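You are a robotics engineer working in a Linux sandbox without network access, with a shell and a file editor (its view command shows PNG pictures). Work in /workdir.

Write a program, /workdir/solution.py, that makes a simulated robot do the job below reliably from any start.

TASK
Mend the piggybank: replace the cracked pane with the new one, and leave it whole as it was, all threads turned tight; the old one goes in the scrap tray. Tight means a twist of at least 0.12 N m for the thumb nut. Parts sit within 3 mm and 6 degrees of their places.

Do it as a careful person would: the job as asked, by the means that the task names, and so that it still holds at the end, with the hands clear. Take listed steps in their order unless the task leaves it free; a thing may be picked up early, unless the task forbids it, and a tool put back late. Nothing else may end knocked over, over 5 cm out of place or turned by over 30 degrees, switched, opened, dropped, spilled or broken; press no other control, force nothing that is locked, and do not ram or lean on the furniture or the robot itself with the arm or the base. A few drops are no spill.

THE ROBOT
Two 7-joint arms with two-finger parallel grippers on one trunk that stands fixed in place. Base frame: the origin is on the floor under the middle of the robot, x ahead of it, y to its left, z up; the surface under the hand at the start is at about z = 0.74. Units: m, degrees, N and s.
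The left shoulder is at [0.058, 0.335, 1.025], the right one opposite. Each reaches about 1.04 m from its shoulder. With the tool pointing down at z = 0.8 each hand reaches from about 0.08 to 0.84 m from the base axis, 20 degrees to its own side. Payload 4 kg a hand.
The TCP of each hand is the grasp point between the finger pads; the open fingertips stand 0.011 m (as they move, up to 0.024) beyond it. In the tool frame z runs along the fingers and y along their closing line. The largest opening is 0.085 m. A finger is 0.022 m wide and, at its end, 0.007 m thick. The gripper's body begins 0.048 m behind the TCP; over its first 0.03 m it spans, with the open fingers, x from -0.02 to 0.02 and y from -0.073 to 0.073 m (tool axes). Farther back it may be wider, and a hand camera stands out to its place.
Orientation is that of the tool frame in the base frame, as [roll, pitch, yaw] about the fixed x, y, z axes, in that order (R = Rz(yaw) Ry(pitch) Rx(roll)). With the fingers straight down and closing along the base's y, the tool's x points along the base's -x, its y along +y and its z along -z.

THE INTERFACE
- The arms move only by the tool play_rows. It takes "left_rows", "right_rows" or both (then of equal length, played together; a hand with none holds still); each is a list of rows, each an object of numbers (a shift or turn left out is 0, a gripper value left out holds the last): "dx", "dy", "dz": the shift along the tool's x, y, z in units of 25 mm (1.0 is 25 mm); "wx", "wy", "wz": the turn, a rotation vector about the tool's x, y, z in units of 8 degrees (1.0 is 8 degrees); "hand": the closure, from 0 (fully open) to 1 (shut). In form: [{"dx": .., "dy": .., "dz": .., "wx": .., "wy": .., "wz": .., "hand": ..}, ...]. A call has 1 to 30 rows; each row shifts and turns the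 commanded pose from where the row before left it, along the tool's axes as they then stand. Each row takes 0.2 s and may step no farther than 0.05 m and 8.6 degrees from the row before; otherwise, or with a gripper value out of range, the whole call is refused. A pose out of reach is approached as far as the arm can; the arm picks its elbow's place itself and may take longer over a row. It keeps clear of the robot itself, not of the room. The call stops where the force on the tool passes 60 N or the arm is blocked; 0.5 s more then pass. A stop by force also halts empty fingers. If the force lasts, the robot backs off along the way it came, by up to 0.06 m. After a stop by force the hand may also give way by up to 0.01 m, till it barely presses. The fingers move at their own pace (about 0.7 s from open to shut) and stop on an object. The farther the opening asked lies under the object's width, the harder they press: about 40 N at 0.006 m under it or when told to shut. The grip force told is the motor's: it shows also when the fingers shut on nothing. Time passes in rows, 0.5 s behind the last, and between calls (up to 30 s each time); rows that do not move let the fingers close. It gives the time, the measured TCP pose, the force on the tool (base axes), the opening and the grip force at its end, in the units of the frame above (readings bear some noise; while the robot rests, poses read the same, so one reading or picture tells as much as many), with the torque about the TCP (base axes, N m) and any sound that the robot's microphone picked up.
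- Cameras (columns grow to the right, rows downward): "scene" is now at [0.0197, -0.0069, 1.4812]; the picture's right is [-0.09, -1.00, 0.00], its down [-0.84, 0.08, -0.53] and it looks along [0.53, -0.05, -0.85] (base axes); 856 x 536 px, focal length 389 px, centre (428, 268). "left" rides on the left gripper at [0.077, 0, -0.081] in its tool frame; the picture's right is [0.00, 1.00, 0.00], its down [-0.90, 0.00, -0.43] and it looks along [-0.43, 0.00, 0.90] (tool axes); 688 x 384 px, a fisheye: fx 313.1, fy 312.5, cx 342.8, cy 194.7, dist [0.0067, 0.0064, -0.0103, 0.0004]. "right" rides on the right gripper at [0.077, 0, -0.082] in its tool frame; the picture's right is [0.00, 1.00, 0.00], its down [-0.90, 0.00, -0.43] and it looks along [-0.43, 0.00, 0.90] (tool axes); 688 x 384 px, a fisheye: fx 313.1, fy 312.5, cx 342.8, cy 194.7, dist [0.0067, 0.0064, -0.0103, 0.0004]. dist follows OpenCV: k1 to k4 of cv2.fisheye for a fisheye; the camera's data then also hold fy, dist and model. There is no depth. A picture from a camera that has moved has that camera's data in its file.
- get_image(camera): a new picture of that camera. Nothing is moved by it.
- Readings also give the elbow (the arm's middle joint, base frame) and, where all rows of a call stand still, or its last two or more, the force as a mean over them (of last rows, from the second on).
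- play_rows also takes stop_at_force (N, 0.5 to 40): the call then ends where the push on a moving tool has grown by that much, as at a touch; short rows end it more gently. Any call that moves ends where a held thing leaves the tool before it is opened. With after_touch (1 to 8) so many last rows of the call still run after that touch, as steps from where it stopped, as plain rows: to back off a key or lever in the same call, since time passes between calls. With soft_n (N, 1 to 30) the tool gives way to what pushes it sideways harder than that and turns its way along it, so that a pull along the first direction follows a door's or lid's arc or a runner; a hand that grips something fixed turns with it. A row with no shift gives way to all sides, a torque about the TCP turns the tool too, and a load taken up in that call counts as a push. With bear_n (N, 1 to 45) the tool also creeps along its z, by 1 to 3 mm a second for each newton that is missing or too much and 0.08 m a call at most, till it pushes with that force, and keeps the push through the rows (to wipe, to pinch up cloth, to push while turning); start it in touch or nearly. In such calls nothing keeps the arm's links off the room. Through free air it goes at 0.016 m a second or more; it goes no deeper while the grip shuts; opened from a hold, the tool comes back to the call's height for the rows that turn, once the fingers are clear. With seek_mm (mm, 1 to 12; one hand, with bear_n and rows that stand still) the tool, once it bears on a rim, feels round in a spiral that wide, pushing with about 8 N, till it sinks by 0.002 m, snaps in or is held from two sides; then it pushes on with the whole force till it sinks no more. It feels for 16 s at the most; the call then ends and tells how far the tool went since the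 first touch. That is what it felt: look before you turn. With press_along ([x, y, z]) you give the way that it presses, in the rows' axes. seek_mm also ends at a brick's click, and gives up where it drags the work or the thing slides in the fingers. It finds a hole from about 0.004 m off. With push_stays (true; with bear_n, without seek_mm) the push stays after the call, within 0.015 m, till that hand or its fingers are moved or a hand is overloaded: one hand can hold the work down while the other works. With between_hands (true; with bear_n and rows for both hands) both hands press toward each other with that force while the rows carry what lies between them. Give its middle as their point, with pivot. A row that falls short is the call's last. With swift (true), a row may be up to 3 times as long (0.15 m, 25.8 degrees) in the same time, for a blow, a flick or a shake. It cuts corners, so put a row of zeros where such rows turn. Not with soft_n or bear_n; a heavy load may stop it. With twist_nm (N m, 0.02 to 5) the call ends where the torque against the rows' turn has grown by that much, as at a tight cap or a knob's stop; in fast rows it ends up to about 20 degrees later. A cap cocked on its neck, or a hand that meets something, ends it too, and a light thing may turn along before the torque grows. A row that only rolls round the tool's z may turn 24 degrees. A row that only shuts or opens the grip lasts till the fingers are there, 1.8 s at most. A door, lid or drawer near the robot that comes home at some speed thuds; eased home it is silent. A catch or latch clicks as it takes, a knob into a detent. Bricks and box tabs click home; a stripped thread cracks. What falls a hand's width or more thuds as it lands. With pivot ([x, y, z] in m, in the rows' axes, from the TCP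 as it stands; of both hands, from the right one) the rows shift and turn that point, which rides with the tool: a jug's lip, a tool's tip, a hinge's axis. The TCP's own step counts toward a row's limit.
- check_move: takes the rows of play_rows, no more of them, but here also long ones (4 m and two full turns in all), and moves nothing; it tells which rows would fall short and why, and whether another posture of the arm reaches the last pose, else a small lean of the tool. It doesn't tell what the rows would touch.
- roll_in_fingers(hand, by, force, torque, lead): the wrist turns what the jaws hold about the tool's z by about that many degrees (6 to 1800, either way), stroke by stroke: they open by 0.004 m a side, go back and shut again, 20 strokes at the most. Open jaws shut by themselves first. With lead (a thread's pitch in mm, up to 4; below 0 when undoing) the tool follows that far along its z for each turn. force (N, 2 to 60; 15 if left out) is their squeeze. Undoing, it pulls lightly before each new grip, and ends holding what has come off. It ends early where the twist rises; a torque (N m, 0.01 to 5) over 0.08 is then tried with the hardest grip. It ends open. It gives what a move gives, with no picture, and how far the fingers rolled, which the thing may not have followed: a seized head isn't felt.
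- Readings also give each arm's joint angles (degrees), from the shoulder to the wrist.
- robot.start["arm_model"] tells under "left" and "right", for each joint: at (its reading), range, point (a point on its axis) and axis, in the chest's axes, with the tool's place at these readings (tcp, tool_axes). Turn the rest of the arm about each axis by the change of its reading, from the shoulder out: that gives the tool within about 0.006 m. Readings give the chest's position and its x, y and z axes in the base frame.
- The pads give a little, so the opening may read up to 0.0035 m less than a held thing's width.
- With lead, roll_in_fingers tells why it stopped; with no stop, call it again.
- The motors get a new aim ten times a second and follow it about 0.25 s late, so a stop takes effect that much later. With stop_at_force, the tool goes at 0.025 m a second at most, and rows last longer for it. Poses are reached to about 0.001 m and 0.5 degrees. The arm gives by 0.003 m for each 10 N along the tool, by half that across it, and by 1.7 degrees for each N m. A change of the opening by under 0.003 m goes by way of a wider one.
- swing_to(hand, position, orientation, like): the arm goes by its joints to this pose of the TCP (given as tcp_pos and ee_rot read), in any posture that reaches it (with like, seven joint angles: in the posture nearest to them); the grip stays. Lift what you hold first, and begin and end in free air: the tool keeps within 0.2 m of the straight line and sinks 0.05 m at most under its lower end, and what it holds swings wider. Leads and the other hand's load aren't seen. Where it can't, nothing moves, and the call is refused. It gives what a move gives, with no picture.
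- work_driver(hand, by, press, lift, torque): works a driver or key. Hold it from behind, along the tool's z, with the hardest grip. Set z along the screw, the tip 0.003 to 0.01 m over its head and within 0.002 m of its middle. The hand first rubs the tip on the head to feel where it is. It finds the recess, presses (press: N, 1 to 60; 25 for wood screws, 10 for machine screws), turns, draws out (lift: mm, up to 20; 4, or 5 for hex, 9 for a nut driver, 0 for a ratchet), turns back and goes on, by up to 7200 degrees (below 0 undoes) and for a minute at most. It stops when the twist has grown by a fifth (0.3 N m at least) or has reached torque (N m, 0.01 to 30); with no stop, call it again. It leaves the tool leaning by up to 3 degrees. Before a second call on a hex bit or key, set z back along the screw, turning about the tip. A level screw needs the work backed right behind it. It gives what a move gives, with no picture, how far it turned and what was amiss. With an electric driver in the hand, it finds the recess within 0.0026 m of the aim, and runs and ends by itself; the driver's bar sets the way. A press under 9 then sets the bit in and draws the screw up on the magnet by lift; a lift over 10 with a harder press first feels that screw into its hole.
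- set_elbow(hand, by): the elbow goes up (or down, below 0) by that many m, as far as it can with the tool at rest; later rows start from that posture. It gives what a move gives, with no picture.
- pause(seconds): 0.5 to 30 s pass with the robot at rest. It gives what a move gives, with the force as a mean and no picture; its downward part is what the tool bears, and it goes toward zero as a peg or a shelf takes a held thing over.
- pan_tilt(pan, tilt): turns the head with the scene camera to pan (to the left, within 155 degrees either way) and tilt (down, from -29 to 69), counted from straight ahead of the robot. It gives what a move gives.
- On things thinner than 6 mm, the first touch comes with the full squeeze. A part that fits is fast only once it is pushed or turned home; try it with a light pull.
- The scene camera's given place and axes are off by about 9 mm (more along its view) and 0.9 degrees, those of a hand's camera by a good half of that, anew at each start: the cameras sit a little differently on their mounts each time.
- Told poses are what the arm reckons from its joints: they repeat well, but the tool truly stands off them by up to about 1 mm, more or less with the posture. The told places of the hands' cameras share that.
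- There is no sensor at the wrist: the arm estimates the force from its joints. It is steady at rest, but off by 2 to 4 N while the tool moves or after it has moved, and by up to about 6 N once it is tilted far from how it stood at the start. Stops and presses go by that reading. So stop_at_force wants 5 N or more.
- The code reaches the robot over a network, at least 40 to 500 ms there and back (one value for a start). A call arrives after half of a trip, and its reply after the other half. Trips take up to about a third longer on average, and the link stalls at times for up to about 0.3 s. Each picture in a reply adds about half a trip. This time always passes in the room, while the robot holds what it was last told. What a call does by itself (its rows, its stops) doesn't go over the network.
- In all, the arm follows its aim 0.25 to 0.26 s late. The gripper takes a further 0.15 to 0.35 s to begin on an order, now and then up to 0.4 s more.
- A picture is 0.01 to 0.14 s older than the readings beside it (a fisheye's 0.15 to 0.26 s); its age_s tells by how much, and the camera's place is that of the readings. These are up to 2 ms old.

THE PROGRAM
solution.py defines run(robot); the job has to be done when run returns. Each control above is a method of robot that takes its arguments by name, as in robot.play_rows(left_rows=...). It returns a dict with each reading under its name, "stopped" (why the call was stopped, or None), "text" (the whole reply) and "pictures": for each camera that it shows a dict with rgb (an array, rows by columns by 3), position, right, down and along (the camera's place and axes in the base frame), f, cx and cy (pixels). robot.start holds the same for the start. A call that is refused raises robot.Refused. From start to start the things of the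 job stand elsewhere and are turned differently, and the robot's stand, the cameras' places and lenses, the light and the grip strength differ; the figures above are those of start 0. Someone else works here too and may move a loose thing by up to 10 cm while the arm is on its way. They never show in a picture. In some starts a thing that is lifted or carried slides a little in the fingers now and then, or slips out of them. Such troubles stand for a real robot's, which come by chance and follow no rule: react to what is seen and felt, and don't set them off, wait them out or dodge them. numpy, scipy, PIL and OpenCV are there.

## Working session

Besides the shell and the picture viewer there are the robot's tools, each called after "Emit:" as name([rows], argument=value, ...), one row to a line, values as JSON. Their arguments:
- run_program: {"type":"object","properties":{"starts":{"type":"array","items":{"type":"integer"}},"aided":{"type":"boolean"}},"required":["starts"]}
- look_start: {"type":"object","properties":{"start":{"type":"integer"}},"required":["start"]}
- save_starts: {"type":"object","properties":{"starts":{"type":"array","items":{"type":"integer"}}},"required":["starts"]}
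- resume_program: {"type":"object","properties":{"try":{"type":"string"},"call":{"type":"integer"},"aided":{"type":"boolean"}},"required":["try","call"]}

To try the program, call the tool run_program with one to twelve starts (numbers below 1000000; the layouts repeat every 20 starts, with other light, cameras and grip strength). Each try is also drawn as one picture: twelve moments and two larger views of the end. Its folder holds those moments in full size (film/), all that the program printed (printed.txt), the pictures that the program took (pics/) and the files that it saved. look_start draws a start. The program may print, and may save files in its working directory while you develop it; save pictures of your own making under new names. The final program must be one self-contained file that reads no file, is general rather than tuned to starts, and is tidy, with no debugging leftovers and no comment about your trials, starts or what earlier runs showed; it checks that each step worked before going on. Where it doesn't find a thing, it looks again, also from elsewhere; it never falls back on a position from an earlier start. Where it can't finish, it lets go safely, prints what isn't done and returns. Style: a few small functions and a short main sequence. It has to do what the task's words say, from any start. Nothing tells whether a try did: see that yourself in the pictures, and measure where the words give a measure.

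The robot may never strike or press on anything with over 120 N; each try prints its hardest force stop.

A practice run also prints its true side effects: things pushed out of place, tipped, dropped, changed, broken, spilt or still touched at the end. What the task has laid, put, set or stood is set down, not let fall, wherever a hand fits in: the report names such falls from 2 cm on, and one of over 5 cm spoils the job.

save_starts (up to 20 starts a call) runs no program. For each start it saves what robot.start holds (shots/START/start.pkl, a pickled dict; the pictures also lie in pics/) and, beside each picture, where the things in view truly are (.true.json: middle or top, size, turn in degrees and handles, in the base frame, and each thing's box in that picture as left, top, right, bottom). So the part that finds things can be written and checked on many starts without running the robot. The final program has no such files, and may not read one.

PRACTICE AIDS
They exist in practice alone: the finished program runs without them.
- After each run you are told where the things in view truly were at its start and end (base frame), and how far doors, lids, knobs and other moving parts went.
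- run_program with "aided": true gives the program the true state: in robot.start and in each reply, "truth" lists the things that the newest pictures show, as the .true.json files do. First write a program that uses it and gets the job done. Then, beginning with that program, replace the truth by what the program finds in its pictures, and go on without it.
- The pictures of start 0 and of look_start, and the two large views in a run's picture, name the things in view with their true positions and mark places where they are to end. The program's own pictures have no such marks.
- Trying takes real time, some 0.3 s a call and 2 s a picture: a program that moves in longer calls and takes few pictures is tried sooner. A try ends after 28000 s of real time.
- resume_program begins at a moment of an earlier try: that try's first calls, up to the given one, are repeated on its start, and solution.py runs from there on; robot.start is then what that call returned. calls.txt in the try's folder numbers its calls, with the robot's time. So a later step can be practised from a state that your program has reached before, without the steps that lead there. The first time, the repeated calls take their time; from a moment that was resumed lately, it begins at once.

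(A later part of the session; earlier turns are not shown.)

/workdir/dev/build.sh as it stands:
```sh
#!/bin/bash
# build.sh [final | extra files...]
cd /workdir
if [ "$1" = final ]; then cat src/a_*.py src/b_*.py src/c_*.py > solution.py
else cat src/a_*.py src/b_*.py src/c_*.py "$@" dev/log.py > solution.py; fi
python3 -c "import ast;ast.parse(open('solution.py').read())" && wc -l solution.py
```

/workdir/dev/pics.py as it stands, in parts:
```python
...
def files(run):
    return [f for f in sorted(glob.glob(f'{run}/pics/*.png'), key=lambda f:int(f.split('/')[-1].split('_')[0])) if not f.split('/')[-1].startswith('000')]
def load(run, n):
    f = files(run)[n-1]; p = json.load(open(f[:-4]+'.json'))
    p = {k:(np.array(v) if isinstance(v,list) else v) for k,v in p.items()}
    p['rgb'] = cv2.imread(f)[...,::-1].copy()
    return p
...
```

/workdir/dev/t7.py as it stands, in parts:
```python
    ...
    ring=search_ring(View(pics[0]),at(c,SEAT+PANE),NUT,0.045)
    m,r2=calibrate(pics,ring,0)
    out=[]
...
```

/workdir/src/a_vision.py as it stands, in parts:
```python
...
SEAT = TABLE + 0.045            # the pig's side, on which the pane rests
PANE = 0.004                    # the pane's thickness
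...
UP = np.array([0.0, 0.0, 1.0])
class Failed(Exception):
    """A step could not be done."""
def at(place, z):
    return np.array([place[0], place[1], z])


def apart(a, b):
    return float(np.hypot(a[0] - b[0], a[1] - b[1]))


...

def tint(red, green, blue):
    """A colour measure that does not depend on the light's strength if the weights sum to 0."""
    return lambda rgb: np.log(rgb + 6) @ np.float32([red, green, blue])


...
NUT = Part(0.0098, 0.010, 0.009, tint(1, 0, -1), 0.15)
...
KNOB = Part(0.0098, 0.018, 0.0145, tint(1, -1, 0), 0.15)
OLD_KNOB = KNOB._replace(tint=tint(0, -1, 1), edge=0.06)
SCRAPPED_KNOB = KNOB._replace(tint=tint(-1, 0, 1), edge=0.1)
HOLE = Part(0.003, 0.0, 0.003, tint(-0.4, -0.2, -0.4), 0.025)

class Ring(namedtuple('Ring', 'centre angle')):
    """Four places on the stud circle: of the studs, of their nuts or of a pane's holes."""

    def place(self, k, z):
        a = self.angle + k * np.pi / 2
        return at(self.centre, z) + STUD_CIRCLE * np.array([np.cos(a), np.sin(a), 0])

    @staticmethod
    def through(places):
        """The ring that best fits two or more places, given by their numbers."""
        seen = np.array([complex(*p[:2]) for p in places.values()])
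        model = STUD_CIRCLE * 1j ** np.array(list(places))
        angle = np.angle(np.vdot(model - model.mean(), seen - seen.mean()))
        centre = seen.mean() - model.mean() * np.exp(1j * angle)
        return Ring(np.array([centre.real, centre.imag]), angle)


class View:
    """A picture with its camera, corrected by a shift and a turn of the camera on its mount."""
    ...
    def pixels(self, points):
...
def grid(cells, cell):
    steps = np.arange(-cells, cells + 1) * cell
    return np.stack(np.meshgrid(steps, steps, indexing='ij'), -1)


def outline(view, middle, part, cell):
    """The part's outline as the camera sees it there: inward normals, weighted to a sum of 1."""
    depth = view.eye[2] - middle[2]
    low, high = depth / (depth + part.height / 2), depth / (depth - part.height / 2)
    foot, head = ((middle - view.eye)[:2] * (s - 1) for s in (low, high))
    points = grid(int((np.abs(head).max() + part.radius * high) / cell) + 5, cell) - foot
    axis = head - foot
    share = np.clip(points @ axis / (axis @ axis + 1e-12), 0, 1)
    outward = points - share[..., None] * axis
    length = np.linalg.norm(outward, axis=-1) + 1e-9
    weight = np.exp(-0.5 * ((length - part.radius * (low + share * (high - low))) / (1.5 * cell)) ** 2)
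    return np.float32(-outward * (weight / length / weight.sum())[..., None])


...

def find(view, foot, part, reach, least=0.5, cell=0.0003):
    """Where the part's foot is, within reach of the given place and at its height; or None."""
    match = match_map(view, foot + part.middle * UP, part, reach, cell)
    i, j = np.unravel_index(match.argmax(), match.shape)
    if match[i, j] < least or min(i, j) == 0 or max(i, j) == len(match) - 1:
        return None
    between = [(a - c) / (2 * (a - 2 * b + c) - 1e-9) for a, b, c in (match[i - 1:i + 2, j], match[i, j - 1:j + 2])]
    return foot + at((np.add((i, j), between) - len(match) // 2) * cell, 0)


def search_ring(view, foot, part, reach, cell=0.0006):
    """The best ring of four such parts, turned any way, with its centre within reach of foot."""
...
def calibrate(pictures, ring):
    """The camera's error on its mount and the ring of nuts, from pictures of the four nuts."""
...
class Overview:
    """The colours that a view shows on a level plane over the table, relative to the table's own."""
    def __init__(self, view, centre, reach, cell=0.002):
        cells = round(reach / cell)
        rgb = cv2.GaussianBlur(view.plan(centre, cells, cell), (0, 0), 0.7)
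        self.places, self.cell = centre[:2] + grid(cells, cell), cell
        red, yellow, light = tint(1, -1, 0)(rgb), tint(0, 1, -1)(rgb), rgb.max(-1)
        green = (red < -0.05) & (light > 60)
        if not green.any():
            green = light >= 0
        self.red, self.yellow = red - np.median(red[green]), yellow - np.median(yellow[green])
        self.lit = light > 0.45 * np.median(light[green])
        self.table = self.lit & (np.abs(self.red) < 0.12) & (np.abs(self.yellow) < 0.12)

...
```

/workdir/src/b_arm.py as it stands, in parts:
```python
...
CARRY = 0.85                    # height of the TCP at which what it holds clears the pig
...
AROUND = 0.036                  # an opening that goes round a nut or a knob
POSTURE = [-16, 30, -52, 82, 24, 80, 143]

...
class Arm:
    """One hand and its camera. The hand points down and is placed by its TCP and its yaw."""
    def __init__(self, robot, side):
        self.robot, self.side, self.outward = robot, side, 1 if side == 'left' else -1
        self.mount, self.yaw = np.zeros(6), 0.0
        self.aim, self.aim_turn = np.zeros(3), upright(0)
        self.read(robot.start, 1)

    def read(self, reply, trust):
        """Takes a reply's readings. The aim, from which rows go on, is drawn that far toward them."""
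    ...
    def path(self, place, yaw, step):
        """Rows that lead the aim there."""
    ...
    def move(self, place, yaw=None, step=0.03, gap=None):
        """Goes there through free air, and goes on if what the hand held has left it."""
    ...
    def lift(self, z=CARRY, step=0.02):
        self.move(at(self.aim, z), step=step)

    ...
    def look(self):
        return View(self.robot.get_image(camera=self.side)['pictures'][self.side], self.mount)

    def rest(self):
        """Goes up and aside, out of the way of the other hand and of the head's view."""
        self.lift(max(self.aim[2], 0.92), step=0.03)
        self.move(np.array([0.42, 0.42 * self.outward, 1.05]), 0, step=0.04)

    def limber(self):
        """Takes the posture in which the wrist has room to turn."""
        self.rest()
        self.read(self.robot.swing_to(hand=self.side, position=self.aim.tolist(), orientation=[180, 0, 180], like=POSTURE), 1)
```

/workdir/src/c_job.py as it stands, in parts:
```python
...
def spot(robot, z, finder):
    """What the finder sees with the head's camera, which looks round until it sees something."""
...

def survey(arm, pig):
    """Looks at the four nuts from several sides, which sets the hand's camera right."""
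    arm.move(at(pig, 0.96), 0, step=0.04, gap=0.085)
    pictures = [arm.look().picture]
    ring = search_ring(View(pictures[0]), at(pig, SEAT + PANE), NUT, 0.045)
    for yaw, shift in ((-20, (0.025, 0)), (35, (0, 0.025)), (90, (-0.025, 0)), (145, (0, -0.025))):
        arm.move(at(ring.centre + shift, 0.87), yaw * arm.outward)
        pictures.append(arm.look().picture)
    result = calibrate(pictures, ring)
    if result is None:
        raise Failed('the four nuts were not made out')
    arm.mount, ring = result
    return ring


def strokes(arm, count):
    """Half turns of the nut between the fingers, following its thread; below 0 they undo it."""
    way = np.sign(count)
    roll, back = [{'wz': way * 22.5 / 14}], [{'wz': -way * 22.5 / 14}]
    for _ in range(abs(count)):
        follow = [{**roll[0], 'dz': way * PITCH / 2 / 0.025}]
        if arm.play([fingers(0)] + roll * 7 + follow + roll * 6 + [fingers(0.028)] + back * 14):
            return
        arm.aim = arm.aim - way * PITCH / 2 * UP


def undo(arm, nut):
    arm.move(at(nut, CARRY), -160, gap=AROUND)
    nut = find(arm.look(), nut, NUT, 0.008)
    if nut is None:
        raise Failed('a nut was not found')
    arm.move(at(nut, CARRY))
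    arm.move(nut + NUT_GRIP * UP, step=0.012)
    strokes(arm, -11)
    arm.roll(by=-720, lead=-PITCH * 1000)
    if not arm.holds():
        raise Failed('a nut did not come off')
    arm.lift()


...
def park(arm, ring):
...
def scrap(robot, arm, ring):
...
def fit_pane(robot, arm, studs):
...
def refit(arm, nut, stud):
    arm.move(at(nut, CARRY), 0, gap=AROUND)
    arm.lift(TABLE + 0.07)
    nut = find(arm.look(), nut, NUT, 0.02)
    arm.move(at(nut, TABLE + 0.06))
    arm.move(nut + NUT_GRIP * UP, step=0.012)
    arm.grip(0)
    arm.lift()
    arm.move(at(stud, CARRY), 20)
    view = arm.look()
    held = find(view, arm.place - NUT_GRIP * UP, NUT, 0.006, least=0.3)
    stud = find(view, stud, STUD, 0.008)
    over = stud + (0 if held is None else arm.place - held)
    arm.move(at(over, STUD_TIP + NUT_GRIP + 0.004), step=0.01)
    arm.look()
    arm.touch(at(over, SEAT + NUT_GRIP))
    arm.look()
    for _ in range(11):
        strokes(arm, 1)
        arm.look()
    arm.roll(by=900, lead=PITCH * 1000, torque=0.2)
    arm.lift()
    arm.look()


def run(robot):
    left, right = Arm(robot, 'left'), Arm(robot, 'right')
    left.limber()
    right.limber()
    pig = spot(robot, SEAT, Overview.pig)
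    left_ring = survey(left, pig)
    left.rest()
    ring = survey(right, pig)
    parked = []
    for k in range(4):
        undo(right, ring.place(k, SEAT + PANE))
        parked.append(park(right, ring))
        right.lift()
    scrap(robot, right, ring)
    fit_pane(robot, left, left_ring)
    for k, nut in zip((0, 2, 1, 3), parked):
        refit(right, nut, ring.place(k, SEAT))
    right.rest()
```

View /workdir/view/m.png

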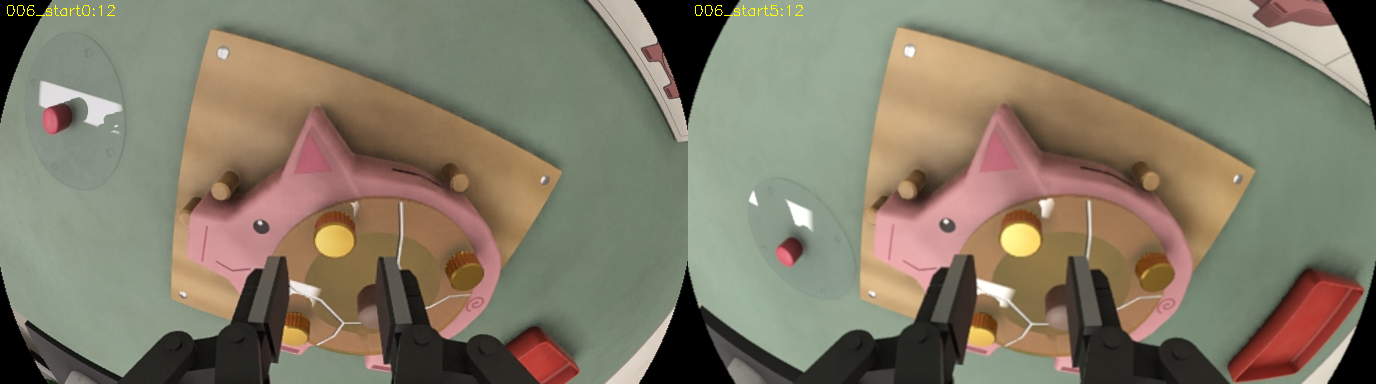

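```bash
cd /workdir && cat > dev/t10.py <<'EOF'
import sys, pickle, glob, json, time, re
sys.path.insert(0,'src'); sys.path.insert(0,'dev')
import a_vision as V, pics as P
from a_vision import *
np.set_printoptions(precision=2, suppress=True, linewidth=200)
cases=[]
try: cases=pickle.load(open('dev/cases.pkl','rb'))
except Exception:
    for d in sorted(glob.glob('runs/005_*')):
        rs=[pickle.load(open(f'{d}/R{i}.pkl','rb')) for i in range(5)]
        c=np.array([t for t in rs[0]['truth'] if t['name']=='cracked pane'][0]['centre'])
        pics=[r['pictures']['right'] for r in rs]
        m,r=calibrate(pics,search_ring(View(pics[0]),at(c,SEAT+PANE),NUT,0.045))
        cases+=[(p,m,tuple(r),d) for p in pics[1:]]
    for d in sorted(glob.glob('runs/006_*')):
        for ns in (range(2,7),range(7,13)):
            pics=[P.load(d,n) for n in ns if n<=len(P.files(d))]
            c=np.array([float(x) for x in re.search(r'pig => \[([^\]]*)',open(d+'/log.txt').read()).group(1).split()])
            m,r=calibrate(pics[:5],search_ring(View(pics[0]),at(c,SEAT+PANE),NUT,0.045))
            cases+=[(p,m,tuple(r),d) for p in pics[1:]]
    pickle.dump(cases,open('dev/cases.pkl','wb'))
orig=V.match_map
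def tensor(lum,eps):
    def f(view, middle, part, reach, cell):
        n = outline(view, middle, part, cell); n=n[...,0]+1j*n[...,1]; n=n*n/(np.abs(n)+1e-12)
        plan = view.plan(middle, round(reach / cell) + len(n) // 2, cell)
        lg=cv2.GaussianBlur(np.log(plan+6),(0,0),0.0004/cell); lg=lg-(1-lum)*lg.mean(-1,keepdims=True)
        gx,gy=np.gradient(lg,cell*1000,axis=(0,1)); g=gx+1j*gy
        t=(g*g).sum(-1)/((np.abs(g)**2).sum(-1)+eps**2)
        c=lambda z: np.float32(np.stack([z.real,z.imag],-1))
        return cv2.matchTemplate(c(t),c(n),cv2.TM_CCORR)
    return f
def both(a,b): return lambda *x: (a(*x)+b(*x))/2
def glare(k,thr):
    def f(view, middle, part, reach, cell):
        def t(rgb):
            g=np.log(rgb[...,1]+6); return part.tint(rgb)+k*np.clip(g-np.median(g)-thr,0,None)
        return orig(view,middle,part._replace(tint=t),reach,cell)
    return f
rng=np.random.default_rng(0)
for name,f in (('orig',orig),('g-b',lambda v,m,p,r,c:orig(v,m,p._replace(tint=tint(.4,.6,-1)),r,c)),('tensor.3',tensor(.3,.06)),('tensor.6',tensor(.6,.08)),('both',both(orig,tensor(.5,.07))),('glare',glare(2.5,.25))):
    V.match_map=f; E=[];S=[];N=[]
    for p,m,r,d in cases:
        v=View(p,m); r=Ring(*r)
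        for k in range(4):
            q=r.place(k,SEAT+PANE); u,w=v.pixels(q+.009*UP)
            if not(30<u<650 and 25<w<245): continue
            S.append(f(v,q+NUT.middle*UP,NUT,.008,.0003).max()); x=find(v,q,NUT,.008,least=0); E.append(9 if x is None else apart(x,q)*1000)
        N.append(f(v,Ring(r.centre,r.angle+.8).place(rng.integers(4),SEAT+PANE+.009),NUT,.008,.0003).max())
    print(name,len(E),'score pct0,2,10,50',np.percentile(S,[0,2,10,50]),'err 50,90,98,100',np.percentile(E,[50,90,98,100]),'false 50,95,100',np.percentile(N,[50,95,100]))
EOF
python3 dev/t10.py
```

```text
orig 237 score pct0,2,10,50 [0.13 0.22 0.37 0.79] err 50,90,98,100 [0.21 1.04 9.   9.  ] false 50,95,100 [0.24 0.31 0.33]
g-b 237 score pct0,2,10,50 [0.18 0.23 0.44 0.77] err 50,90,98,100 [0.23 0.76 7.25 9.  ] false 50,95,100 [0.19 0.28 0.31]
tensor.3 237 score pct0,2,10,50 [0.56 0.77 0.8  0.85] err 50,90,98,100 [0.21 0.46 0.66 0.82] false 50,95,100 [0.25 0.37 0.42]
tensor.6 237 score pct0,2,10,50 [0.55 0.78 0.79 0.83] err 50,90,98,100 [0.23 0.49 0.76 0.83] false 50,95,100 [0.27 0.34 0.38]
both 237 score pct0,2,10,50 [0.39 0.42 0.54 0.81] err 50,90,98,100 [0.18 0.5  0.89 1.33] false 50,95,100 [0.22 0.34 0.34]
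glare 237 score pct0,2,10,50 [0.32 0.45 0.62 0.8 ] err 50,90,98,100 [0.23 0.74 0.98 1.23] false 50,95,100 [0.19 0.29 0.32]
```

```bash
cd /workdir && python3 - <<'EOF'
s=open('src/a_vision.py').read()
a=s.index('def tint(');b=s.index('class Ring')
s=s[:a]+'''# An upright cylinder: its size, how high its middle lies over its foot, how much brightness
# counts beside colour at its outline, and the change per mm (as a logarithm) that makes an edge.
Part = namedtuple('Part', 'radius height middle shade edge')
NUT = Part(0.0098, 0.010, 0.009, 0.3, 0.06)
STUD = Part(0.0024, 0.011, 0.0058, 0.2, 0.06)
KNOB = Part(0.0098, 0.018, 0.0145, 0.3, 0.05)
HOLE = Part(0.003, 0.0, 0.003, 1.0, 0.03)


'''+s[b:]
a=s.index('def outline(');b=s.index('def find(')
s=s[:a]+'''def doubled(direction):
    """Complex directions as pairs of numbers, in which opposite directions are the same."""
    return np.float32(np.stack([(direction ** 2).real, (direction ** 2).imag], -1))


def outline(view, middle, part, cell):
    """The part's outline as the camera sees it there: its normals, weighted to a sum of 1."""
    depth = view.eye[2] - middle[2]
    low, high = depth / (depth + part.height / 2), depth / (depth - part.height / 2)
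    foot, head = ((middle - view.eye)[:2] * (s - 1) for s in (low, high))
    points = grid(int((np.abs(head).max() + part.radius * high) / cell) + 5, cell) - foot
    axis = head - foot
    share = np.clip(points @ axis / (axis @ axis + 1e-12), 0, 1)
    outward = (points - share[..., None] * axis) @ [1, 1j] + 1e-9
    weight = np.exp(-0.5 * ((abs(outward) - part.radius * (low + share * (high - low))) / (1.5 * cell)) ** 2)
    return doubled(outward / abs(outward) * np.sqrt(weight / weight.sum()))


def match_map(view, middle, part, reach, cell):
    """How well (up to 1) the picture's edges fit the part's outline, for each place round middle."""
    normals = outline(view, middle, part, cell)
    plan = view.plan(middle, round(reach / cell) + len(normals) // 2, cell)
    colour = cv2.GaussianBlur(np.log(plan + 6), (0, 0), 0.0004 / cell)
    colour -= (1 - part.shade) * colour.mean(-1, keepdims=True)
    slope = np.stack(np.gradient(colour, cell * 1000, axis=(0, 1)), -1) @ [1, 1j]
    edges = doubled(slope).sum(2) / ((abs(slope) ** 2).sum(2, keepdims=True) + part.edge ** 2)
    return cv2.matchTemplate(np.float32(edges), normals, cv2.TM_CCORR)


'''+s[b:]
s=s.replace("red, yellow, light = tint(1, -1, 0)(rgb), tint(0, 1, -1)(rgb), rgb.max(-1)","(red, yellow), light = np.moveaxis(-np.diff(np.log(rgb + 6)), -1, 0), rgb.max(-1)")
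open('src/a_vision.py','w').write(s)
EOF
cat > dev/t11.py <<'EOF'
import sys, pickle, glob, json, time, re, itertools
sys.path.insert(0,'src'); sys.path.insert(0,'dev')
import a_vision as V, pics as P
from a_vision import *
np.set_printoptions(precision=2, suppress=True, linewidth=200)
cases=pickle.load(open('dev/cases.pkl','rb'))
def ev(part,places,reach=.004):
    S=[];E=[]
    for p,m,r,d in cases[::2]:
        v=View(p,m); r=Ring(*r)
        for q in places(r):
            u,w=v.pixels(q+part.middle*UP)
            if not(30<u<650 and 25<w<260): continue
            S.append(match_map(v,q+part.middle*UP,part,reach,.0003).max()); x=find(v,q,part,reach,least=0)
            d=(q-v.eye)[:2]; d/=np.linalg.norm(d)
            E.append((9,0) if x is None else (apart(x,q)*1000,(x-q)[:2]@d*1000))
    E=np.array(E)
    print(part,len(S),'score',np.percentile(S,[0,10,50]),'err',np.percentile(E[:,0],[50,90,100]),'radial %.2f'%np.median(E[:,1]))
for r,h,mid in itertools.product((.0095,.0098,.0101),(.009,.011),(.009,)): ev(NUT._replace(radius=r,height=h,middle=mid),lambda r:[r.place(k,SEAT+PANE) for k in range(4)])
for r,h,mid in itertools.product((.0096,.01),(.016,.018,.02),(.014,.015)): ev(KNOB._replace(radius=r,height=h,middle=mid),lambda r:[at(r.centre,SEAT)])
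EOF
python3 dev/t11.py; sed -i 's/r2=calibrate(pics,ring,0)/r2=calibrate(pics,ring)/' dev/t7.py; python3 dev/t7.py | grep -v oldknob
```

```text
Part(radius=0.0095, height=0.009, middle=0.009, shade=0.3, edge=0.06) 133 score [0.52 0.75 0.82] err [0.37 0.85 1.47] radial -0.24
Part(radius=0.0095, height=0.011, middle=0.009, shade=0.3, edge=0.06) 133 score [0.55 0.79 0.84] err [0.29 0.54 1.12] radial -0.21
Part(radius=0.0098, height=0.009, middle=0.009, shade=0.3, edge=0.06) 133 score [0.56 0.8  0.85] err [0.24 0.48 0.83] radial -0.15
Part(radius=0.0098, height=0.011, middle=0.009, shade=0.3, edge=0.06) 133 score [0.56 0.82 0.85] err [0.17 0.36 0.87] radial -0.10
Part(radius=0.0101, height=0.009, middle=0.009, shade=0.3, edge=0.06) 133 score [0.55 0.82 0.85] err [0.14 0.34 0.79] radial -0.05
Part(radius=0.0101, height=0.011, middle=0.009, shade=0.3, edge=0.06) 133 score [0.54 0.79 0.84] err [0.16 0.33 0.87] radial -0.05
Part(radius=0.0096, height=0.016, middle=0.014, shade=0.3, edge=0.05) 40 score [0.56 0.6  0.67] err [0.31 0.46 0.62] radial 0.24
Part(radius=0.0096, height=0.016, middle=0.015, shade=0.3, edge=0.05) 40 score [0.58 0.61 0.68] err [0.31 0.57 0.71] radial -0.25
Part(radius=0.0096, height=0.018, middle=0.014, shade=0.3, edge=0.05) 40 score [0.56 0.6  0.7 ] err [0.21 0.33 0.43] radial 0.12
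Part(radius=0.0096, height=0.018, middle=0.015, shade=0.3, edge=0.05) 40 score [0.56 0.6  0.71] err [0.37 0.59 0.75] radial -0.35
Part(radius=0.0096, height=0.02, middle=0.014, shade=0.3, edge=0.05) 40 score [0.52 0.56 0.69] err [0.18 0.3  0.45] radial 0.07
Part(radius=0.0096, height=0.02, middle=0.015, shade=0.3, edge=0.05) 40 score [0.51 0.54 0.68] err [0.41 0.56 0.74] radial -0.38
Part(radius=0.01, height=0.016, middle=0.014, shade=0.3, edge=0.05) 40 score [0.59 0.63 0.73] err [0.29 0.43 0.56] radial 0.25
Part(radius=0.01, height=0.016, middle=0.015, shade=0.3, edge=0.05) 40 score [0.58 0.63 0.73] err [0.25 0.48 0.63] radial -0.25
Part(radius=0.01, height=0.018, middle=0.014, shade=0.3, edge=0.05) 40 score [0.55 0.59 0.71] err [0.26 0.41 0.53] radial 0.20
Part(radius=0.01, height=0.018, middle=0.015, shade=0.3, edge=0.05) 40 score [0.54 0.58 0.7 ] err [0.3  0.45 0.61] radial -0.27
Part(radius=0.01, height=0.02, middle=0.014, shade=0.3, edge=0.05) 40 score [0.5  0.52 0.65] err [0.25 0.51 0.6 ] radial 0.22
Part(radius=0.01, height=0.02, middle=0.015, shade=0.3, edge=0.05) 40 score [0.48 0.5  0.63] err [0.34 0.5  0.87] radial -0.30
     ['k0.88 [74, 64, 33, 84] h4 None', 'k0.84 [80, 67, 49, 53] h4 None', 'k0.82 [75, 67, 61, 79] h4 None', 'k0.84 [69, 49, 42, 78] h4 None', 'k0.84 [54, 54, 51, 36] h4 None', 'k0.74 [74, 75, 66, 79] h4 None']
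     ['k0.90 [79, 58, 64, 87] h4 45.0', 'k0.90 [75, 92, 79, 86] h4 45.0', 'k0.90 [78, 80, 61, 91] h4 45.0', 'k0.89 [85, 92, 74, 65] h4 45.0', 'k0.90 [63, 55, 71, 68] h4 44.8', 'k0.88 [78, 90, 67, 85] h4 45.0']
     ['k0.88 [50, 74, 65, 84] h4 None', 'k0.90 [92, 75, 61, 74] h4 None', 'k0.90 [78, 71, 89, 80] h4 None', 'k0.88 [91, 74, 54, 71] h4 None', 'k0.89 [38, 62, 56, 41] h2 None', 'k0.89 [84, 77, 26, 27] h2 None']
     ['k0.88 [79, 72, 18, 84] h3 None', 'k0.75 [16, 91, 15, 19] h1 None', 'k0.74 [7, 15, 57, 86] h2 None', 'k0.75 [86, 50, 18, 16] h2 None', 'k0.78 [13, 72, 17, 10] h1 None', 'k0.63 [19, 91, 19, 18] h1 None']
     ['k0.87 [12, 95, 16, 12] h1 None', 'k0.79 [71, 16, 11, 14] h1 None', 'k0.78 [15, 8, 68, 13] h1 None', 'k0.75 [5, 22, 17, 78] h2 None', 'k0.73 [9, 51, 15, 11] h1 None', 'k0.69 [15, 70, 29, 12] h2 None']
     [None, 'k0.74 [13, 44, 92, 71] h3 None', 'k0.62 [20, 86, 22, 23] h4 None', 'k0.75 [10, 7, 91, 21] h1 None', 'k0.74 [12, 8, 23, 82] h1 None', 'k0.71 [8, 80, 19, 24] h2 None']
     ['k0.91 [82, 58, 61, 84] h4 44.7', 'k0.90 [84, 90, 77, 78] h4 44.7', 'k0.90 [85, 81, 58, 92] h4 44.7', 'k0.89 [87, 78, 72, 57] h4 44.7', 'k0.90 [69, 52, 65, 65] h4 44.7', 'k0.89 [85, 91, 61, 85] h4 44.7']
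     ['k0.90 [81, 55, 54, 82] h4 None', 'k0.85 [87, 66, 63, 75] h4 None', 'k0.84 [86, 76, 47, 83] h3 None', 'k0.85 [81, 61, 71, 90] h4 None', 'k0.85 [52, 18, 76, 39] h3 None', 'k0.78 [8, 46, 14, 81] h2 None']
     ['k0.92 [81, 70, 62, 81] h4 44.9', 'k0.91 [83, 71, 72, 81] h4 44.9', 'k0.90 [83, 78, 72, 83] h4 44.9', 'k0.90 [72, 63, 67, 86] h4 44.9', 'k0.90 [69, 57, 68, 89] h4 44.9', 'k0.90 [87, 74, 54, 76] h4 44.9']
     ['k0.89 [75, 97, 42, 77] h3 45.0', 'k0.90 [83, 97, 68, 76] h4 44.9', 'k0.90 [77, 61, 51, 79] h4 45.2', 'k0.88 [81, 57, 53, 91] h4 45.0', 'k0.90 [51, 90, 58, 47] h4 44.8', 'k0.89 [83, 86, 71, 81] h4 44.9']
     ['k0.90 [74, 68, 38, 84] h4 None', 'k0.88 [74, 84, 34, 39] h2 None', 'k0.88 [72, 36, 38, 85] h2 None', 'k0.87 [82, 89, 30, 40] h2 None', 'k0.88 [34, 33, 36, 37] h4 None', 'k0.87 [80, 26, 8, 77] h2 None']
     ['k0.89 [86, 57, 50, 79] h4 44.9', 'k0.88 [85, 64, 67, 75] h4 45.2', 'k0.89 [85, 79, 95, 78] h4 45.1', 'k0.87 [80, 63, 53, 91] h4 45.1', 'k0.89 [63, 50, 55, 48] h4 45.1', 'k0.85 [85, 84, 64, 83] h4 45.1']
```

```bash
cd /workdir && python3 - <<'EOF'
s=open('src/a_vision.py').read()
s=s.replace("NUT = Part(0.0098, 0.010, 0.009","NUT = Part(0.01, 0.0105, 0.009").replace("KNOB = Part(0.0098, 0.018, 0.0145","KNOB = Part(0.0098, 0.018, 0.0143")
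s=s.replace("def find(view, foot, part, reach, least=0.5","def find(view, foot, part, reach, least=0.45")
open('src/a_vision.py','w').write(s)
s=open('src/b_arm.py').read()
s=s.replace("POSTURE = [-16, 30, -52, 82, 24, 80, 143]","POSTURE = [-62, 53, -110, 94, 50, 103, 137]")
s=s.replace("""        self.mount, self.yaw = np.zeros(6), 0.0
""","""        self.home = np.array([0.42, 0.42 * self.outward, 1.05])
        self.low_yaw, self.high_yaw = sorted((-20 * self.outward, 160 * self.outward))
        self.mount, self.ring, self.yaw = np.zeros(6), None, 0.0
""")
s=s.replace("""        self.lift(max(self.aim[2], 0.92), step=0.03)
        self.move(np.array([0.42, 0.42 * self.outward, 1.05]), 0, step=0.04)
""","""        if self.aim[2] < 0.9:
            self.move(at(self.aim, 0.9) + 0.03 * (self.home - self.aim))
        if np.linalg.norm(self.aim - self.home) > 0.01:
            self.move(self.home, 0, step=0.04)
""")
open('src/b_arm.py','w').write(s)
s=open('src/c_job.py').read()
a=s.index('def survey(');b=s.index('def strokes(')
s=s[:a]+'''def survey(arm, pig):
    """Looks at the four nuts from several sides, which sets the hand's camera right."""
    nearer = np.array([-0.02, 0.02 * arm.outward])
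    arm.move(at(pig + 2 * nearer, 0.94), 0, step=0.04, gap=0.085)
    pictures = [arm.look().picture]
    ring = search_ring(View(pictures[0]), at(pig, SEAT + PANE), NUT, 0.045)
    for yaw, shift in ((-20, (0.02, 0)), (35, (0, -0.02)), (90, (-0.02, 0)), (145, (0, 0.02))):
        arm.move(at(ring.centre + nearer + shift, 0.87), yaw * arm.outward)
        pictures.append(arm.look().picture)
    result = calibrate(pictures, ring)
    if result is None:
        raise Failed('the four nuts were not made out')
    arm.mount, arm.ring = result


def hand_for(arms, place):
    """The arm on that side, with the other one out of its way."""
    arm, other = arms if place[1] > 0 else arms[::-1]
    other.rest()
    return arm


'''+s[b:]
s=s.replace("arm.move(at(nut, CARRY), -160, gap=AROUND)","arm.move(at(nut, CARRY), arm.low_yaw, gap=AROUND)").replace("at(stud, CARRY), 20)","at(stud, CARRY), arm.high_yaw)")
s=s.replace("OLD_KNOB","KNOB").replace("SCRAPPED_KNOB","KNOB")
a=s.index('def run(')
s=s[:a]+'''def run(robot):
    arms = left, right = Arm(robot, 'left'), Arm(robot, 'right')
    left.limber()
    right.limber()
    pig = spot(robot, SEAT, Overview.pig)
    survey(left, pig)
    left.rest()
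    survey(right, pig)
    parked = []
    for k in (2, 3, 0, 1):
        arm = hand_for(arms, right.ring.place(k, SEAT))
        undo(arm, arm.ring.place(k, SEAT + PANE))
        parked.append(park(arm, arm.ring))
        arm.lift()
    left.rest()
    scrap(robot, right, right.ring)
    fit_pane(robot, left, left.ring)
    for k, nut in zip((0, 2, 3, 1), parked):
        arm = hand_for(arms, right.ring.place(k, SEAT))
        refit(arm, nut, arm.ring.place(k, SEAT))
    left.rest()
    right.rest()
'''
open('src/c_job.py','w').write(s)
EOF
dev/build.sh
```

```text
612 solution.py
```

Emit:
run_program(starts=[0,4,5,18], aided=true)

```text
start 0: the program ran to its end; ended at 146 s after 50 calls; force stops 0; side effects: pig nut is still touched; picture: runs/007_start0/film.png
truly, at the start (base frame, m): new pane middle [0.576, 0.256, 0.752], turned 116.0 degrees; thumb nut middle [0.588, -0.038, 0.796], turned -90.0 degrees; thumb nut middle [0.588, 0.038, 0.796], turned -90.0 degrees; thumb nut middle [0.512, 0.038, 0.796], turned -90.0 degrees; thumb nut middle [0.512, -0.038, 0.796], turned -90.0 degrees; cracked pane middle [0.55, 0.0, 0.797], turned -90.0 degrees; pig scrap top [0.409, -0.257, 0.744], turned -111.0 degrees; scrap tray middle [0.409, -0.257, 0.754], turned -111.0 degrees; piggy bank middle [0.552, 0.015, 0.773], turned -90.0 degrees
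truly, at the end (base frame, m): new pane middle [0.576, 0.256, 0.752], turned 116.0 degrees; thumb nut middle [0.587, -0.038, 0.796], turned -90.0 degrees; thumb nut middle [0.587, 0.039, 0.796], turned -90.0 degrees; thumb nut middle [0.511, 0.039, 0.796], turned -90.0 degrees; thumb nut middle [0.442, -0.043, 0.83], turned -83.0 degrees; cracked pane middle [0.549, 0.0, 0.797], turned -90.0 degrees; pig scrap top [0.409, -0.257, 0.744], turned -111.0 degrees; piggy bank middle [0.551, 0.015, 0.773], turned -90.0 degrees; scrap tray middle [0.409, -0.257, 0.754], turned -111.0 degrees; leaflet middle [0.88, -0.063, 0.873], turned -99.0 degrees
EXC Failed('the right hand did not get to [0.419 0.    0.85 ]: None')

start 4: the program ran to its end; ended at 213 s after 72 calls; force stops 1, the hardest at 64 N; side effects: pig window old is still touched; picture: runs/007_start4/film.png
truly, at the start (base frame, m): new pane middle [0.628, 0.351, 0.752], turned -2.0 degrees; thumb nut middle [0.638, 0.062, 0.796], turned -90.0 degrees; thumb nut middle [0.638, 0.138, 0.796], turned -90.0 degrees; thumb nut middle [0.562, 0.138, 0.796], turned -90.0 degrees; thumb nut middle [0.562, 0.062, 0.796], turned -90.0 degrees; cracked pane middle [0.6, 0.1, 0.797], turned -90.0 degrees; pig scrap top [0.619, -0.166, 0.744], turned -60.0 degrees; piggy bank middle [0.602, 0.115, 0.773], turned -90.0 degrees; scrap tray middle [0.619, -0.166, 0.754], turned -60.0 degrees
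truly, at the end (base frame, m): new pane middle [0.628, 0.351, 0.752], turned -2.0 degrees; thumb nut middle [0.638, 0.061, 0.797], turned -52.0 degrees; thumb nut middle [0.639, 0.137, 0.796], turned -91.0 degrees; thumb nut middle [0.562, 0.138, 0.796], turned -91.0 degrees; thumb nut middle [0.44, 0.101, 0.747], turned 113.0 degrees; cracked pane middle [0.6, 0.099, 0.797], turned -91.0 degrees; pig scrap top [0.619, -0.166, 0.744], turned -60.0 degrees; piggy bank middle [0.602, 0.114, 0.773], turned -91.0 degrees; scrap tray middle [0.619, -0.166, 0.754], turned -60.0 degrees; leaflet middle [0.923, 0.094, 0.873], turned -103.0 degrees
EXC Failed('a nut did not come off')

start 5: the program ran to its end; ended at 156 s after 49 calls; force stops 0; side effects: pig nut is still touched; picture: runs/007_start5/film.png
truly, at the start (base frame, m): new pane middle [0.516, 0.111, 0.752], turned -105.0 degrees; thumb nut middle [0.638, -0.138, 0.796], turned -90.0 degrees; thumb nut middle [0.638, -0.062, 0.796], turned -90.0 degrees; thumb nut middle [0.562, -0.062, 0.796], turned -90.0 degrees; thumb nut middle [0.562, -0.138, 0.796], turned -90.0 degrees; cracked pane middle [0.6, -0.1, 0.797], turned -90.0 degrees; pig scrap top [0.58, -0.449, 0.744], turned -86.0 degrees; piggy bank middle [0.602, -0.085, 0.773], turned -90.0 degrees; scrap tray middle [0.58, -0.449, 0.754], turned -86.0 degrees
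truly, at the end (base frame, m): new pane middle [0.516, 0.111, 0.752], turned -105.0 degrees; thumb nut middle [0.637, -0.139, 0.796], turned -90.0 degrees; thumb nut middle [0.637, -0.063, 0.796], turned -90.0 degrees; thumb nut middle [0.561, -0.063, 0.796], turned -90.0 degrees; thumb nut middle [0.493, -0.138, 0.831], turned -87.0 degrees; cracked pane middle [0.599, -0.101, 0.797], turned -90.0 degrees; pig scrap top [0.58, -0.449, 0.744], turned -86.0 degrees; piggy bank middle [0.601, -0.087, 0.773], turned -90.0 degrees; scrap tray middle [0.58, -0.449, 0.754], turned -86.0 degrees; leaflet middle [0.9, -0.21, 0.873], turned -77.0 degrees; half moon block middle [0.675, 0.64, 0.769], turned -81.0 degrees
EXC Failed('the right hand did not get to [ 0.47 -0.1   0.85]: None')

start 18: the program ran to its end; ended at 154 s after 49 calls; force stops 0; side effects: pig nut is still touched; picture: runs/007_start18/film.png
truly, at the start (base frame, m): new pane middle [0.561, 0.219, 0.752], turned -104.0 degrees; thumb nut middle [0.688, -0.088, 0.796], turned -90.0 degrees; thumb nut middle [0.688, -0.012, 0.796], turned -90.0 degrees; thumb nut middle [0.612, -0.012, 0.796], turned -90.0 degrees; thumb nut middle [0.612, -0.088, 0.796], turned -90.0 degrees; cracked pane middle [0.65, -0.05, 0.797], turned -90.0 degrees; pig scrap top [0.549, -0.378, 0.744], turned -115.0 degrees; piggy bank middle [0.652, -0.035, 0.773], turned -90.0 degrees; scrap tray middle [0.549, -0.378, 0.754], turned -115.0 degrees
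truly, at the end (base frame, m): new pane middle [0.561, 0.219, 0.752], turned -104.0 degrees; thumb nut middle [0.688, -0.088, 0.796], turned -89.0 degrees; thumb nut middle [0.687, -0.012, 0.796], turned -89.0 degrees; thumb nut middle [0.611, -0.013, 0.796], turned -89.0 degrees; thumb nut middle [0.543, -0.085, 0.83], turned -91.0 degrees; cracked pane middle [0.65, -0.05, 0.797], turned -89.0 degrees; pig scrap top [0.549, -0.378, 0.744], turned -115.0 degrees; piggy bank middle [0.651, -0.036, 0.773], turned -89.0 degrees; scrap tray middle [0.549, -0.378, 0.754], turned -115.0 degrees; leaflet middle [0.947, -0.056, 0.873], turned -71.0 degrees
EXC Failed('the right hand did not get to [ 0.52  -0.051  0.85 ]: None')
```

```bash
cd /workdir; sed -n '/^#31/,$p' runs/007_start0/log.txt | grep -v '^       T' | cut -c1-260 | head -40; echo; sed -n '/^#31/,$p' runs/007_start4/log.txt | grep -v '^       T' | cut -c1-300 | head -64
```

```text
#31 undo.look PIC 012 right
    > find [0.5104 -0.0379 0.7890] NUT 0.0080 => [0.5102 -0.0378 0.7890] score 0.86
#32 undo.move   t=45.2 r [0.5102, -0.0384, 0.8499] [-179.9, -0.1, 19.9] F [-0.7, -1.9, -2.1] Tz 0.04 gap 0.0365 0.0 j7 -41.8 
#33 undo.move   t=46.6 r [0.5099, -0.0377, 0.8163] [-179.9, -0.1, 19.9] F [-1.5, -0.5, -1.5] Tz 0.16 gap 0.0365 0.1 j7 -43.1 
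#34 undo.strokes   t=54.3 r [0.51, -0.0374, 0.8175] [-180.0, 0.1, 19.9] F [-0.4, -1.0, -0.4] Tz -0.01 gap 0.0275 0.0 j7 -27.2 
#35 undo.strokes   t=61.6 r [0.5102, -0.0369, 0.8175] [-180.0, 0.1, 19.8] F [-0.2, -0.7, -2.7] Tz -0.05 gap 0.0275 0.0 j7 -23.0 
#36 undo.strokes   t=68.8 r [0.5104, -0.0372, 0.818] [179.9, 0.3, 19.7] F [-1.0, -0.4, -2.1] Tz -0.01 gap 0.0275 0.0 j7 -23.2 
#37 undo.strokes   t=76.2 r [0.51, -0.0378, 0.818] [-179.9, -0.1, 19.8] F [-0.5, -1.1, -2.4] Tz 0.03 gap 0.0275 0.0 j7 -23.5 
#38 undo.strokes   t=83.6 r [0.5107, -0.0376, 0.8189] [180.0, 0.0, 19.8] F [0.1, -0.4, -2.4] Tz 0.07 gap 0.0275 0.0 j7 -23.4 
#39 undo.strokes   t=90.8 r [0.5099, -0.037, 0.8187] [-180.0, -0.2, 19.5] F [-0.6, 0.4, -1.1] Tz 0.1 gap 0.0275 0.1 j7 -23.7 
#40 undo.strokes   t=98.4 r [0.5111, -0.0379, 0.8192] [180.0, 0.0, 19.8] F [0.1, -0.4, -2.0] Tz 0.01 gap 0.0275 0.0 j7 -23.2 
#41 undo.strokes   t=106.2 r [0.5102, -0.0371, 0.8199] [-179.8, 0.2, 20.0] F [-1.8, -0.9, -1.7] Tz 0.05 gap 0.0275 0.1 j7 -23.6 
#42 undo.strokes   t=113.8 r [0.5101, -0.0378, 0.8201] [-179.9, 0.1, 20.0] F [-0.3, -2.3, -1.5] Tz 0.14 gap 0.0275 0.0 j7 -23.6 
#43 undo.strokes   t=121.5 r [0.5104, -0.0378, 0.8201] [-179.8, 0.0, 19.8] F [-1.3, -1.5, -3.3] Tz 0.04 gap 0.0275 0.0 j7 -23.6 
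#44 undo.strokes   t=128.9 r [0.5099, -0.0371, 0.8209] [-180.0, 0.2, 19.8] F [-0.1, 0.9, -2.5] Tz 0.02 gap 0.0275 0.0 j7 -24.4 
#45 undo.roll roll_in_fingers {'force': 40, 'by': -720, 'lead': -0.8} t=139.1 r [0.511, -0.0376, 0.8268] [-180.0, 0.1, -130.0] F [-0.7, -2.0, -2.1] Tz 0.08 gap 0.0184 39.9 j7 158.1 STOP it has come off its thread and is still held
       | fingers rolled: -210.0
       | strokes: 2
       | stopped: it has come off its thread and is still held
#46 undo.lift.move   t=140.3 r [0.5109, -0.0376, 0.85] [-180.0, 0.1, -130.0] F [-0.4, -0.5, -2.4] Tz -0.03 gap 0.0184 39.7 j7 159.3 
#47 park.move   t=142.3 r [0.5018, -0.0339, 0.8488] [-179.9, -0.1, -99.0] F [-1.4, -2.5, -2.1] Tz -0.01 gap 0.0184 39.5 j7 175.3 
#48 park.move   t=143.1 r [0.5021, -0.034, 0.8492] [-179.9, 0.0, -99.1] F [-1.1, -1.4, -1.8] Tz -0.01 gap 0.0184 39.9 j7 175.3 
#49 park.move   t=144.9 r [0.4696, -0.0501, 0.8502] [179.7, -0.3, -131.3] F [-0.1, -0.6, -2.1] Tz 0.03 gap 0.0184 39.8 j7 138.8 
#50 park.move   t=146.3 r [0.4417, -0.0424, 0.8502] [179.9, -0.2, -150.9] F [-1.4, -1.8, -2.8] Tz 0.12 gap 0.0184 39.4 j7 114.2 
Traceback (most recent call last):
  File "solution.py", line 610, in run
    _run(_Robot(robot))
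    ~~~~^^^^^^^^^^^^^^^
  File "solution.py", line 525, in run
    parked.append(park(arm, arm.ring))
                  ~~~~^^^^^^^^^^^^^^^
  File "solution.py", line 417, in park
    arm.move(at(near + [0.03, 0], CARRY), 0)
    ~~~~~~~~^^^^^^^^^^^^^^^^^^^^^^^^^^^^^^^^
  File "solution.py", line 310, in move
    raise Failed(f'the {self.side} hand did not get to {np.round(place, 3)}: {stopped}')
<run_path>.Failed: the right hand did not get to [0.419 0.    0.85 ]: None


#31 undo.move   t=70.0 l [0.5618, 0.0628, 0.849] [179.9, -0.2, 160.2] F [-0.8, 1.3, 0.7] Tz -0.14 gap 0.0364 0.2 j7 131.1 
#32 undo.look PIC 012 left
    > find [0.5617 0.0630 0.7890] NUT 0.0080 => [0.5614 0.0632 0.7890] score 0.85
#33 undo.move   t=71.4 l [0.5617, 0.0633, 0.8501] [179.9, -0.2, 160.2] F [-0.4, 1.0, -0.6] Tz -0.23 gap 0.0364 0.1 j7 131.1 
#34 undo.move   t=72.9 l [0.5616, 0.063, 0.8157] [179.9, -0.2, 160.2] F [-0.1, 0.5, 0.4] Tz -0.06 gap 0.0364 0.0 j7 129.7 
#35 undo.strokes   t=80.7 l [0.5623, 0.0642, 0.816] [-179.9, 0.1, 159.9] F [0.2, 0.5, -0.7] Tz -0.07 gap 0.0276 0.0 j7 136.7 
#36 undo.strokes   t=88.4 l [0.5615, 0.0635, 0.817] [-179.9, 0.0, 160.0] F [0.2, 1.3, 0.0] Tz -0.1 gap 0.0276 0.0 j7 139.7 
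#37 undo.strokes   t=96.0 l [0.5614, 0.0634, 0.8175] [-179.7, 0.2, 160.1] F [0.7, -0.6, -0.7] Tz -0.08 gap 0.0276 0.1 j7 139.7 
#38 undo.strokes   t=103.5 l [0.5622, 0.0632, 0.8183] [180.0, 0.0, 159.9] F [-0.9, 0.3, -1.3] Tz -0.16 gap 0.0276 0.0 j7 140.0 
#39 undo.strokes   t=110.9 l [0.5615, 0.0635, 0.8178] [-179.7, 0.2, 159.9] F [1.0, 0.3, -0.2] Tz -0.17 gap 0.0276 0.0 j7 140.1 
#40 undo.strokes   t=118.2 l [0.5622, 0.0635, 0.8179] [180.0, 0.2, 160.0] F [0.3, -0.1, 0.4] Tz -0.05 gap 0.0276 0.1 j7 141.3 
#41 undo.strokes   t=125.8 l [0.5617, 0.0636, 0.8188] [-179.8, 0.2, 159.8] F [0.2, 0.1, 0.4] Tz -0.12 gap 0.0276 0.0 j7 141.8 
#42 undo.strokes   t=133.5 l [0.5621, 0.0639, 0.8193] [-179.9, 0.2, 159.9] F [-1.1, 0.7, -0.2] Tz -0.09 gap 0.0276 0.2 j7 141.6 
#43 undo.strokes   t=141.0 l [0.5622, 0.0636, 0.8194] [-179.9, 0.1, 159.8] F [0.2, 0.6, -0.2] Tz -0.09 gap 0.0276 0.0 j7 141.3 
#44 undo.strokes   t=148.7 l [0.5618, 0.0632, 0.8198] [-179.8, 0.2, 160.0] F [1.1, -0.1, -0.1] Tz -0.04 gap 0.0276 0.1 j7 141.4 
#45 undo.strokes   t=156.4 l [0.5619, 0.0633, 0.8201] [-179.9, 0.1, 160.0] F [0.8, 0.2, 0.5] Tz -0.01 gap 0.0276 0.1 j7 141.1 
#46 undo.roll roll_in_fingers {'force': 40, 'by': -720, 'lead': -0.8} t=168.9 l [0.5613, 0.063, 0.8259] [-180.0, 0.0, 109.9] F [0.4, 0.4, -2.6] Tz -0.15 gap 0.0184 38.8 j7 -121.5 STOP it has come off its thread and is still held
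       | fingers rolled: -310.0
       | strokes: 2
       | stopped: it has come off its thread and is still held
#47 undo.lift.move   t=170.2 l [0.5615, 0.0628, 0.8501] [-180.0, 0.0, 109.9] F [0.9, 0.7, -2.4] Tz -0.18 gap 0.0184 38.3 j7 -122.2 
#48 park.move   t=173.2 l [0.47, 0.101, 0.8502] [179.8, -0.2, -179.9] F [1.4, 0.0, -0.7] Tz -0.09 gap 0.0184 39.0 j7 -173.0 
#49 park.look PIC 013 left
    > knobs => ()
    > free_spot [0.4397 0.1014] => [0.4397 0.1014]
#50 park.move   t=174.8 l [0.4395, 0.1012, 0.8499] [179.8, -0.2, 180.0] F [1.0, 0.7, -0.5] Tz -0.11 gap 0.0184 38.6 j7 -168.7 
#51 park.move   t=176.4 l [0.4402, 0.1022, 0.7792] [-179.8, 0.2, -179.9] F [0.6, 0.2, 0.1] Tz -0.16 gap 0.0184 38.8 j7 -162.3 
#52 park.touch  {'stop_at_force': 6} t=178.8 l [0.4399, 0.1018, 0.7687] [-179.8, 0.2, -179.9] F [0.9, 0.6, 1.3] Tz 0.0 gap 0.0184 38.8 j7 -161.6 STOP stopped in row 9 (left hand): the force on the tool changed by as much as was asked; the commanded pose now lies on the row's line, as far along as th
#53 park.grip   t=180.3 l [0.4398, 0.1016, 0.7687] [-179.8, 0.2, -180.0] F [0.6, 0.38, 0.63] Tz 0.04 gap 0.0356 0.0 j7 -161.5 
#54 park.lift.move   t=181.9 l [0.44, 0.1009, 0.8101] [179.9, 0.0, -179.9] F [0.3, 0.2, -1.5] Tz -0.11 gap 0.0356 0.1 j7 -165.8 
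#55 park.look PIC 014 left
    > find [0.4397 0.1014 0.7400] NUT 0.0100 => [0.4390 0.1021 0.7400] score 0.92
#56 lift.move   t=183.5 l [0.4405, 0.1013, 0.8503] [179.9, 0.0, -179.9] F [0.2, 1.0, 0.2] Tz -0.22 gap 0.0356 0.0 j7 -169.1 
#57 undo.move   t=185.8 l [0.638, 0.0642, 0.8498] [-179.9, -0.3, 160.1] F [-0.7, 0.4, -0.4] Tz -0.1 gap 0.0356 0.1 j7 -162.0 
#58 undo.look PIC 015 left
    > find [0.6381 0.0634 0.7890] NUT 0.0080 => [0.6368 0.0639 0.7890] score 0.87
#59 undo.move   t=187.3 l [0.6369, 0.0638, 0.8499] [-179.9, -0.3, 160.1] F [-0.4, 0.2, -0.7] Tz -0.07 gap 0.0356 0.0 j7 -162.0 
#60 undo.move   t=188.8 l [0.6373, 0.0636, 0.8157] [-180.0, 0.1, 160.1] F [0.3, -0.5, 1.6] Tz 0.05 gap 0.0356 0.0 j7 -160.3 
#61 undo.strokes   t=191.9 l [0.6362, 0.063, 0.816] [-179.9, 0.1, -174.7] F [0.0, 1.4, -0.3] Tz -0.18 gap 0.0184 38.8 j7 -175.4 
#62 undo.strokes   t=193.0 l [0.6362, 0.063, 0.816] [-179.9, 0.1, -174.7] F [-0.4, 1.1, -0.2] Tz -0.08 gap 0.0184 38.5 j7 -175.3 
#63 undo.strokes   t=194.2 l [0.6362, 0.063, 0.816] [-179.8, 0.1, -174.7] F [-0.4, 1.1, -0.5] Tz -0.08 gap 0.0184 39.2 j7 -175.3 
#64 undo.strokes   t=195.3 l [0.6362, 0.063, 0.816] [-179.8, 0.1, -174.7] F [-0.4, 1.1, -0.2] Tz -0.13 gap 0.0184 38.9 j7 -175.3 
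#65 undo.strokes   t=196.4 l [0.6362, 0.063, 0.816] [-179.8, 0.1, -174.7] F [-0.6, 0.9, -0.4] Tz -0.16 gap 0.0184 39.1 j7 -175.3 
#66 undo.strokes   t=197.6 l [0.6362, 0.063, 0.816] [-179.8, 0.1, -174.7] F [-0.6, 0.7, -0.1] Tz -0.19 gap 0.0184 39.1 j7 -175.3 
#67 undo.strokes   t=198.7 l [0.6362, 0.063, 0.816] [-179.8, 0.1, -174.7] F [-0.6, 0.8, -0.1] Tz -0.17 gap 0.0184 38.8 j7 -175.3 
#68 undo.strokes   t=199.8 l [0.6362, 0.063, 0.816] [-179.8, 0.1, -174.7] F [-0.3, 0.9, -0.1] Tz -0.17 gap 0.0184 38.7 j7 -175.3 
#69 undo.strokes   t=200.9 l [0.6362, 0.063, 0.816] [-179.8, 0.1, -174.7] F [-0.3, 0.8, 0.3] Tz -0.12 gap 0.0184 38.6 j7 -175.3 
#70 undo.strokes   t=202.1 l [0.6362, 0.063, 0.816] [-179.8, 0.1, -174.7] F [-0.4, 0.6, 0.1] Tz -0.13 gap 0.0184 38.6 j7 -175.3 
#71 undo.strokes   t=203.2 l [0.6362, 0.063, 0.816] [-179.8, 0.1, -174.7] F [-0.2, 0.5, 0.0] Tz -0.13 gap 0.0184 38.7 j7 -175.3 
#72 undo.roll roll_in_fingers {'force': 40, 'by': -720, 'lead': -0.8} t=212.9 l [0.6127, 0.0497, 0.8131] [-175.8, 2.3, -1.8] F [-0.1, -0.2, 0.3] Tz -0.09 gap 0.0 31.4 j7 6.1 STOP the force on the tool passed its limit at 64 N (the readings are from after the stop); the commanded pose is now the meas
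       | stops so far: 1, the hardest at 64 N
       | stopped: the force on the tool passed its limit at 64 N (the readings are from after the stop); the commanded pose is now the measured one
       | fingers rolled: 0.0
       | strokes: 0
Traceback (most recent call last):
  File "solution.py", line 610, in run
    _run(_Robot(robot))
    ~~~~^^^^^^^^^^^^^^^
  File "solution.py", line 524, in run
    undo(arm, arm.ring.place(k, SEAT + PANE))
    ~~~~^^^^^^^^^^^^^^^^^^^^^^^^^^^^^^^^^^^^^
  File "solution.py", line 400, in undo
    raise Failed('a nut did not come off')
<run_path>.Failed: a nut did not come off
```

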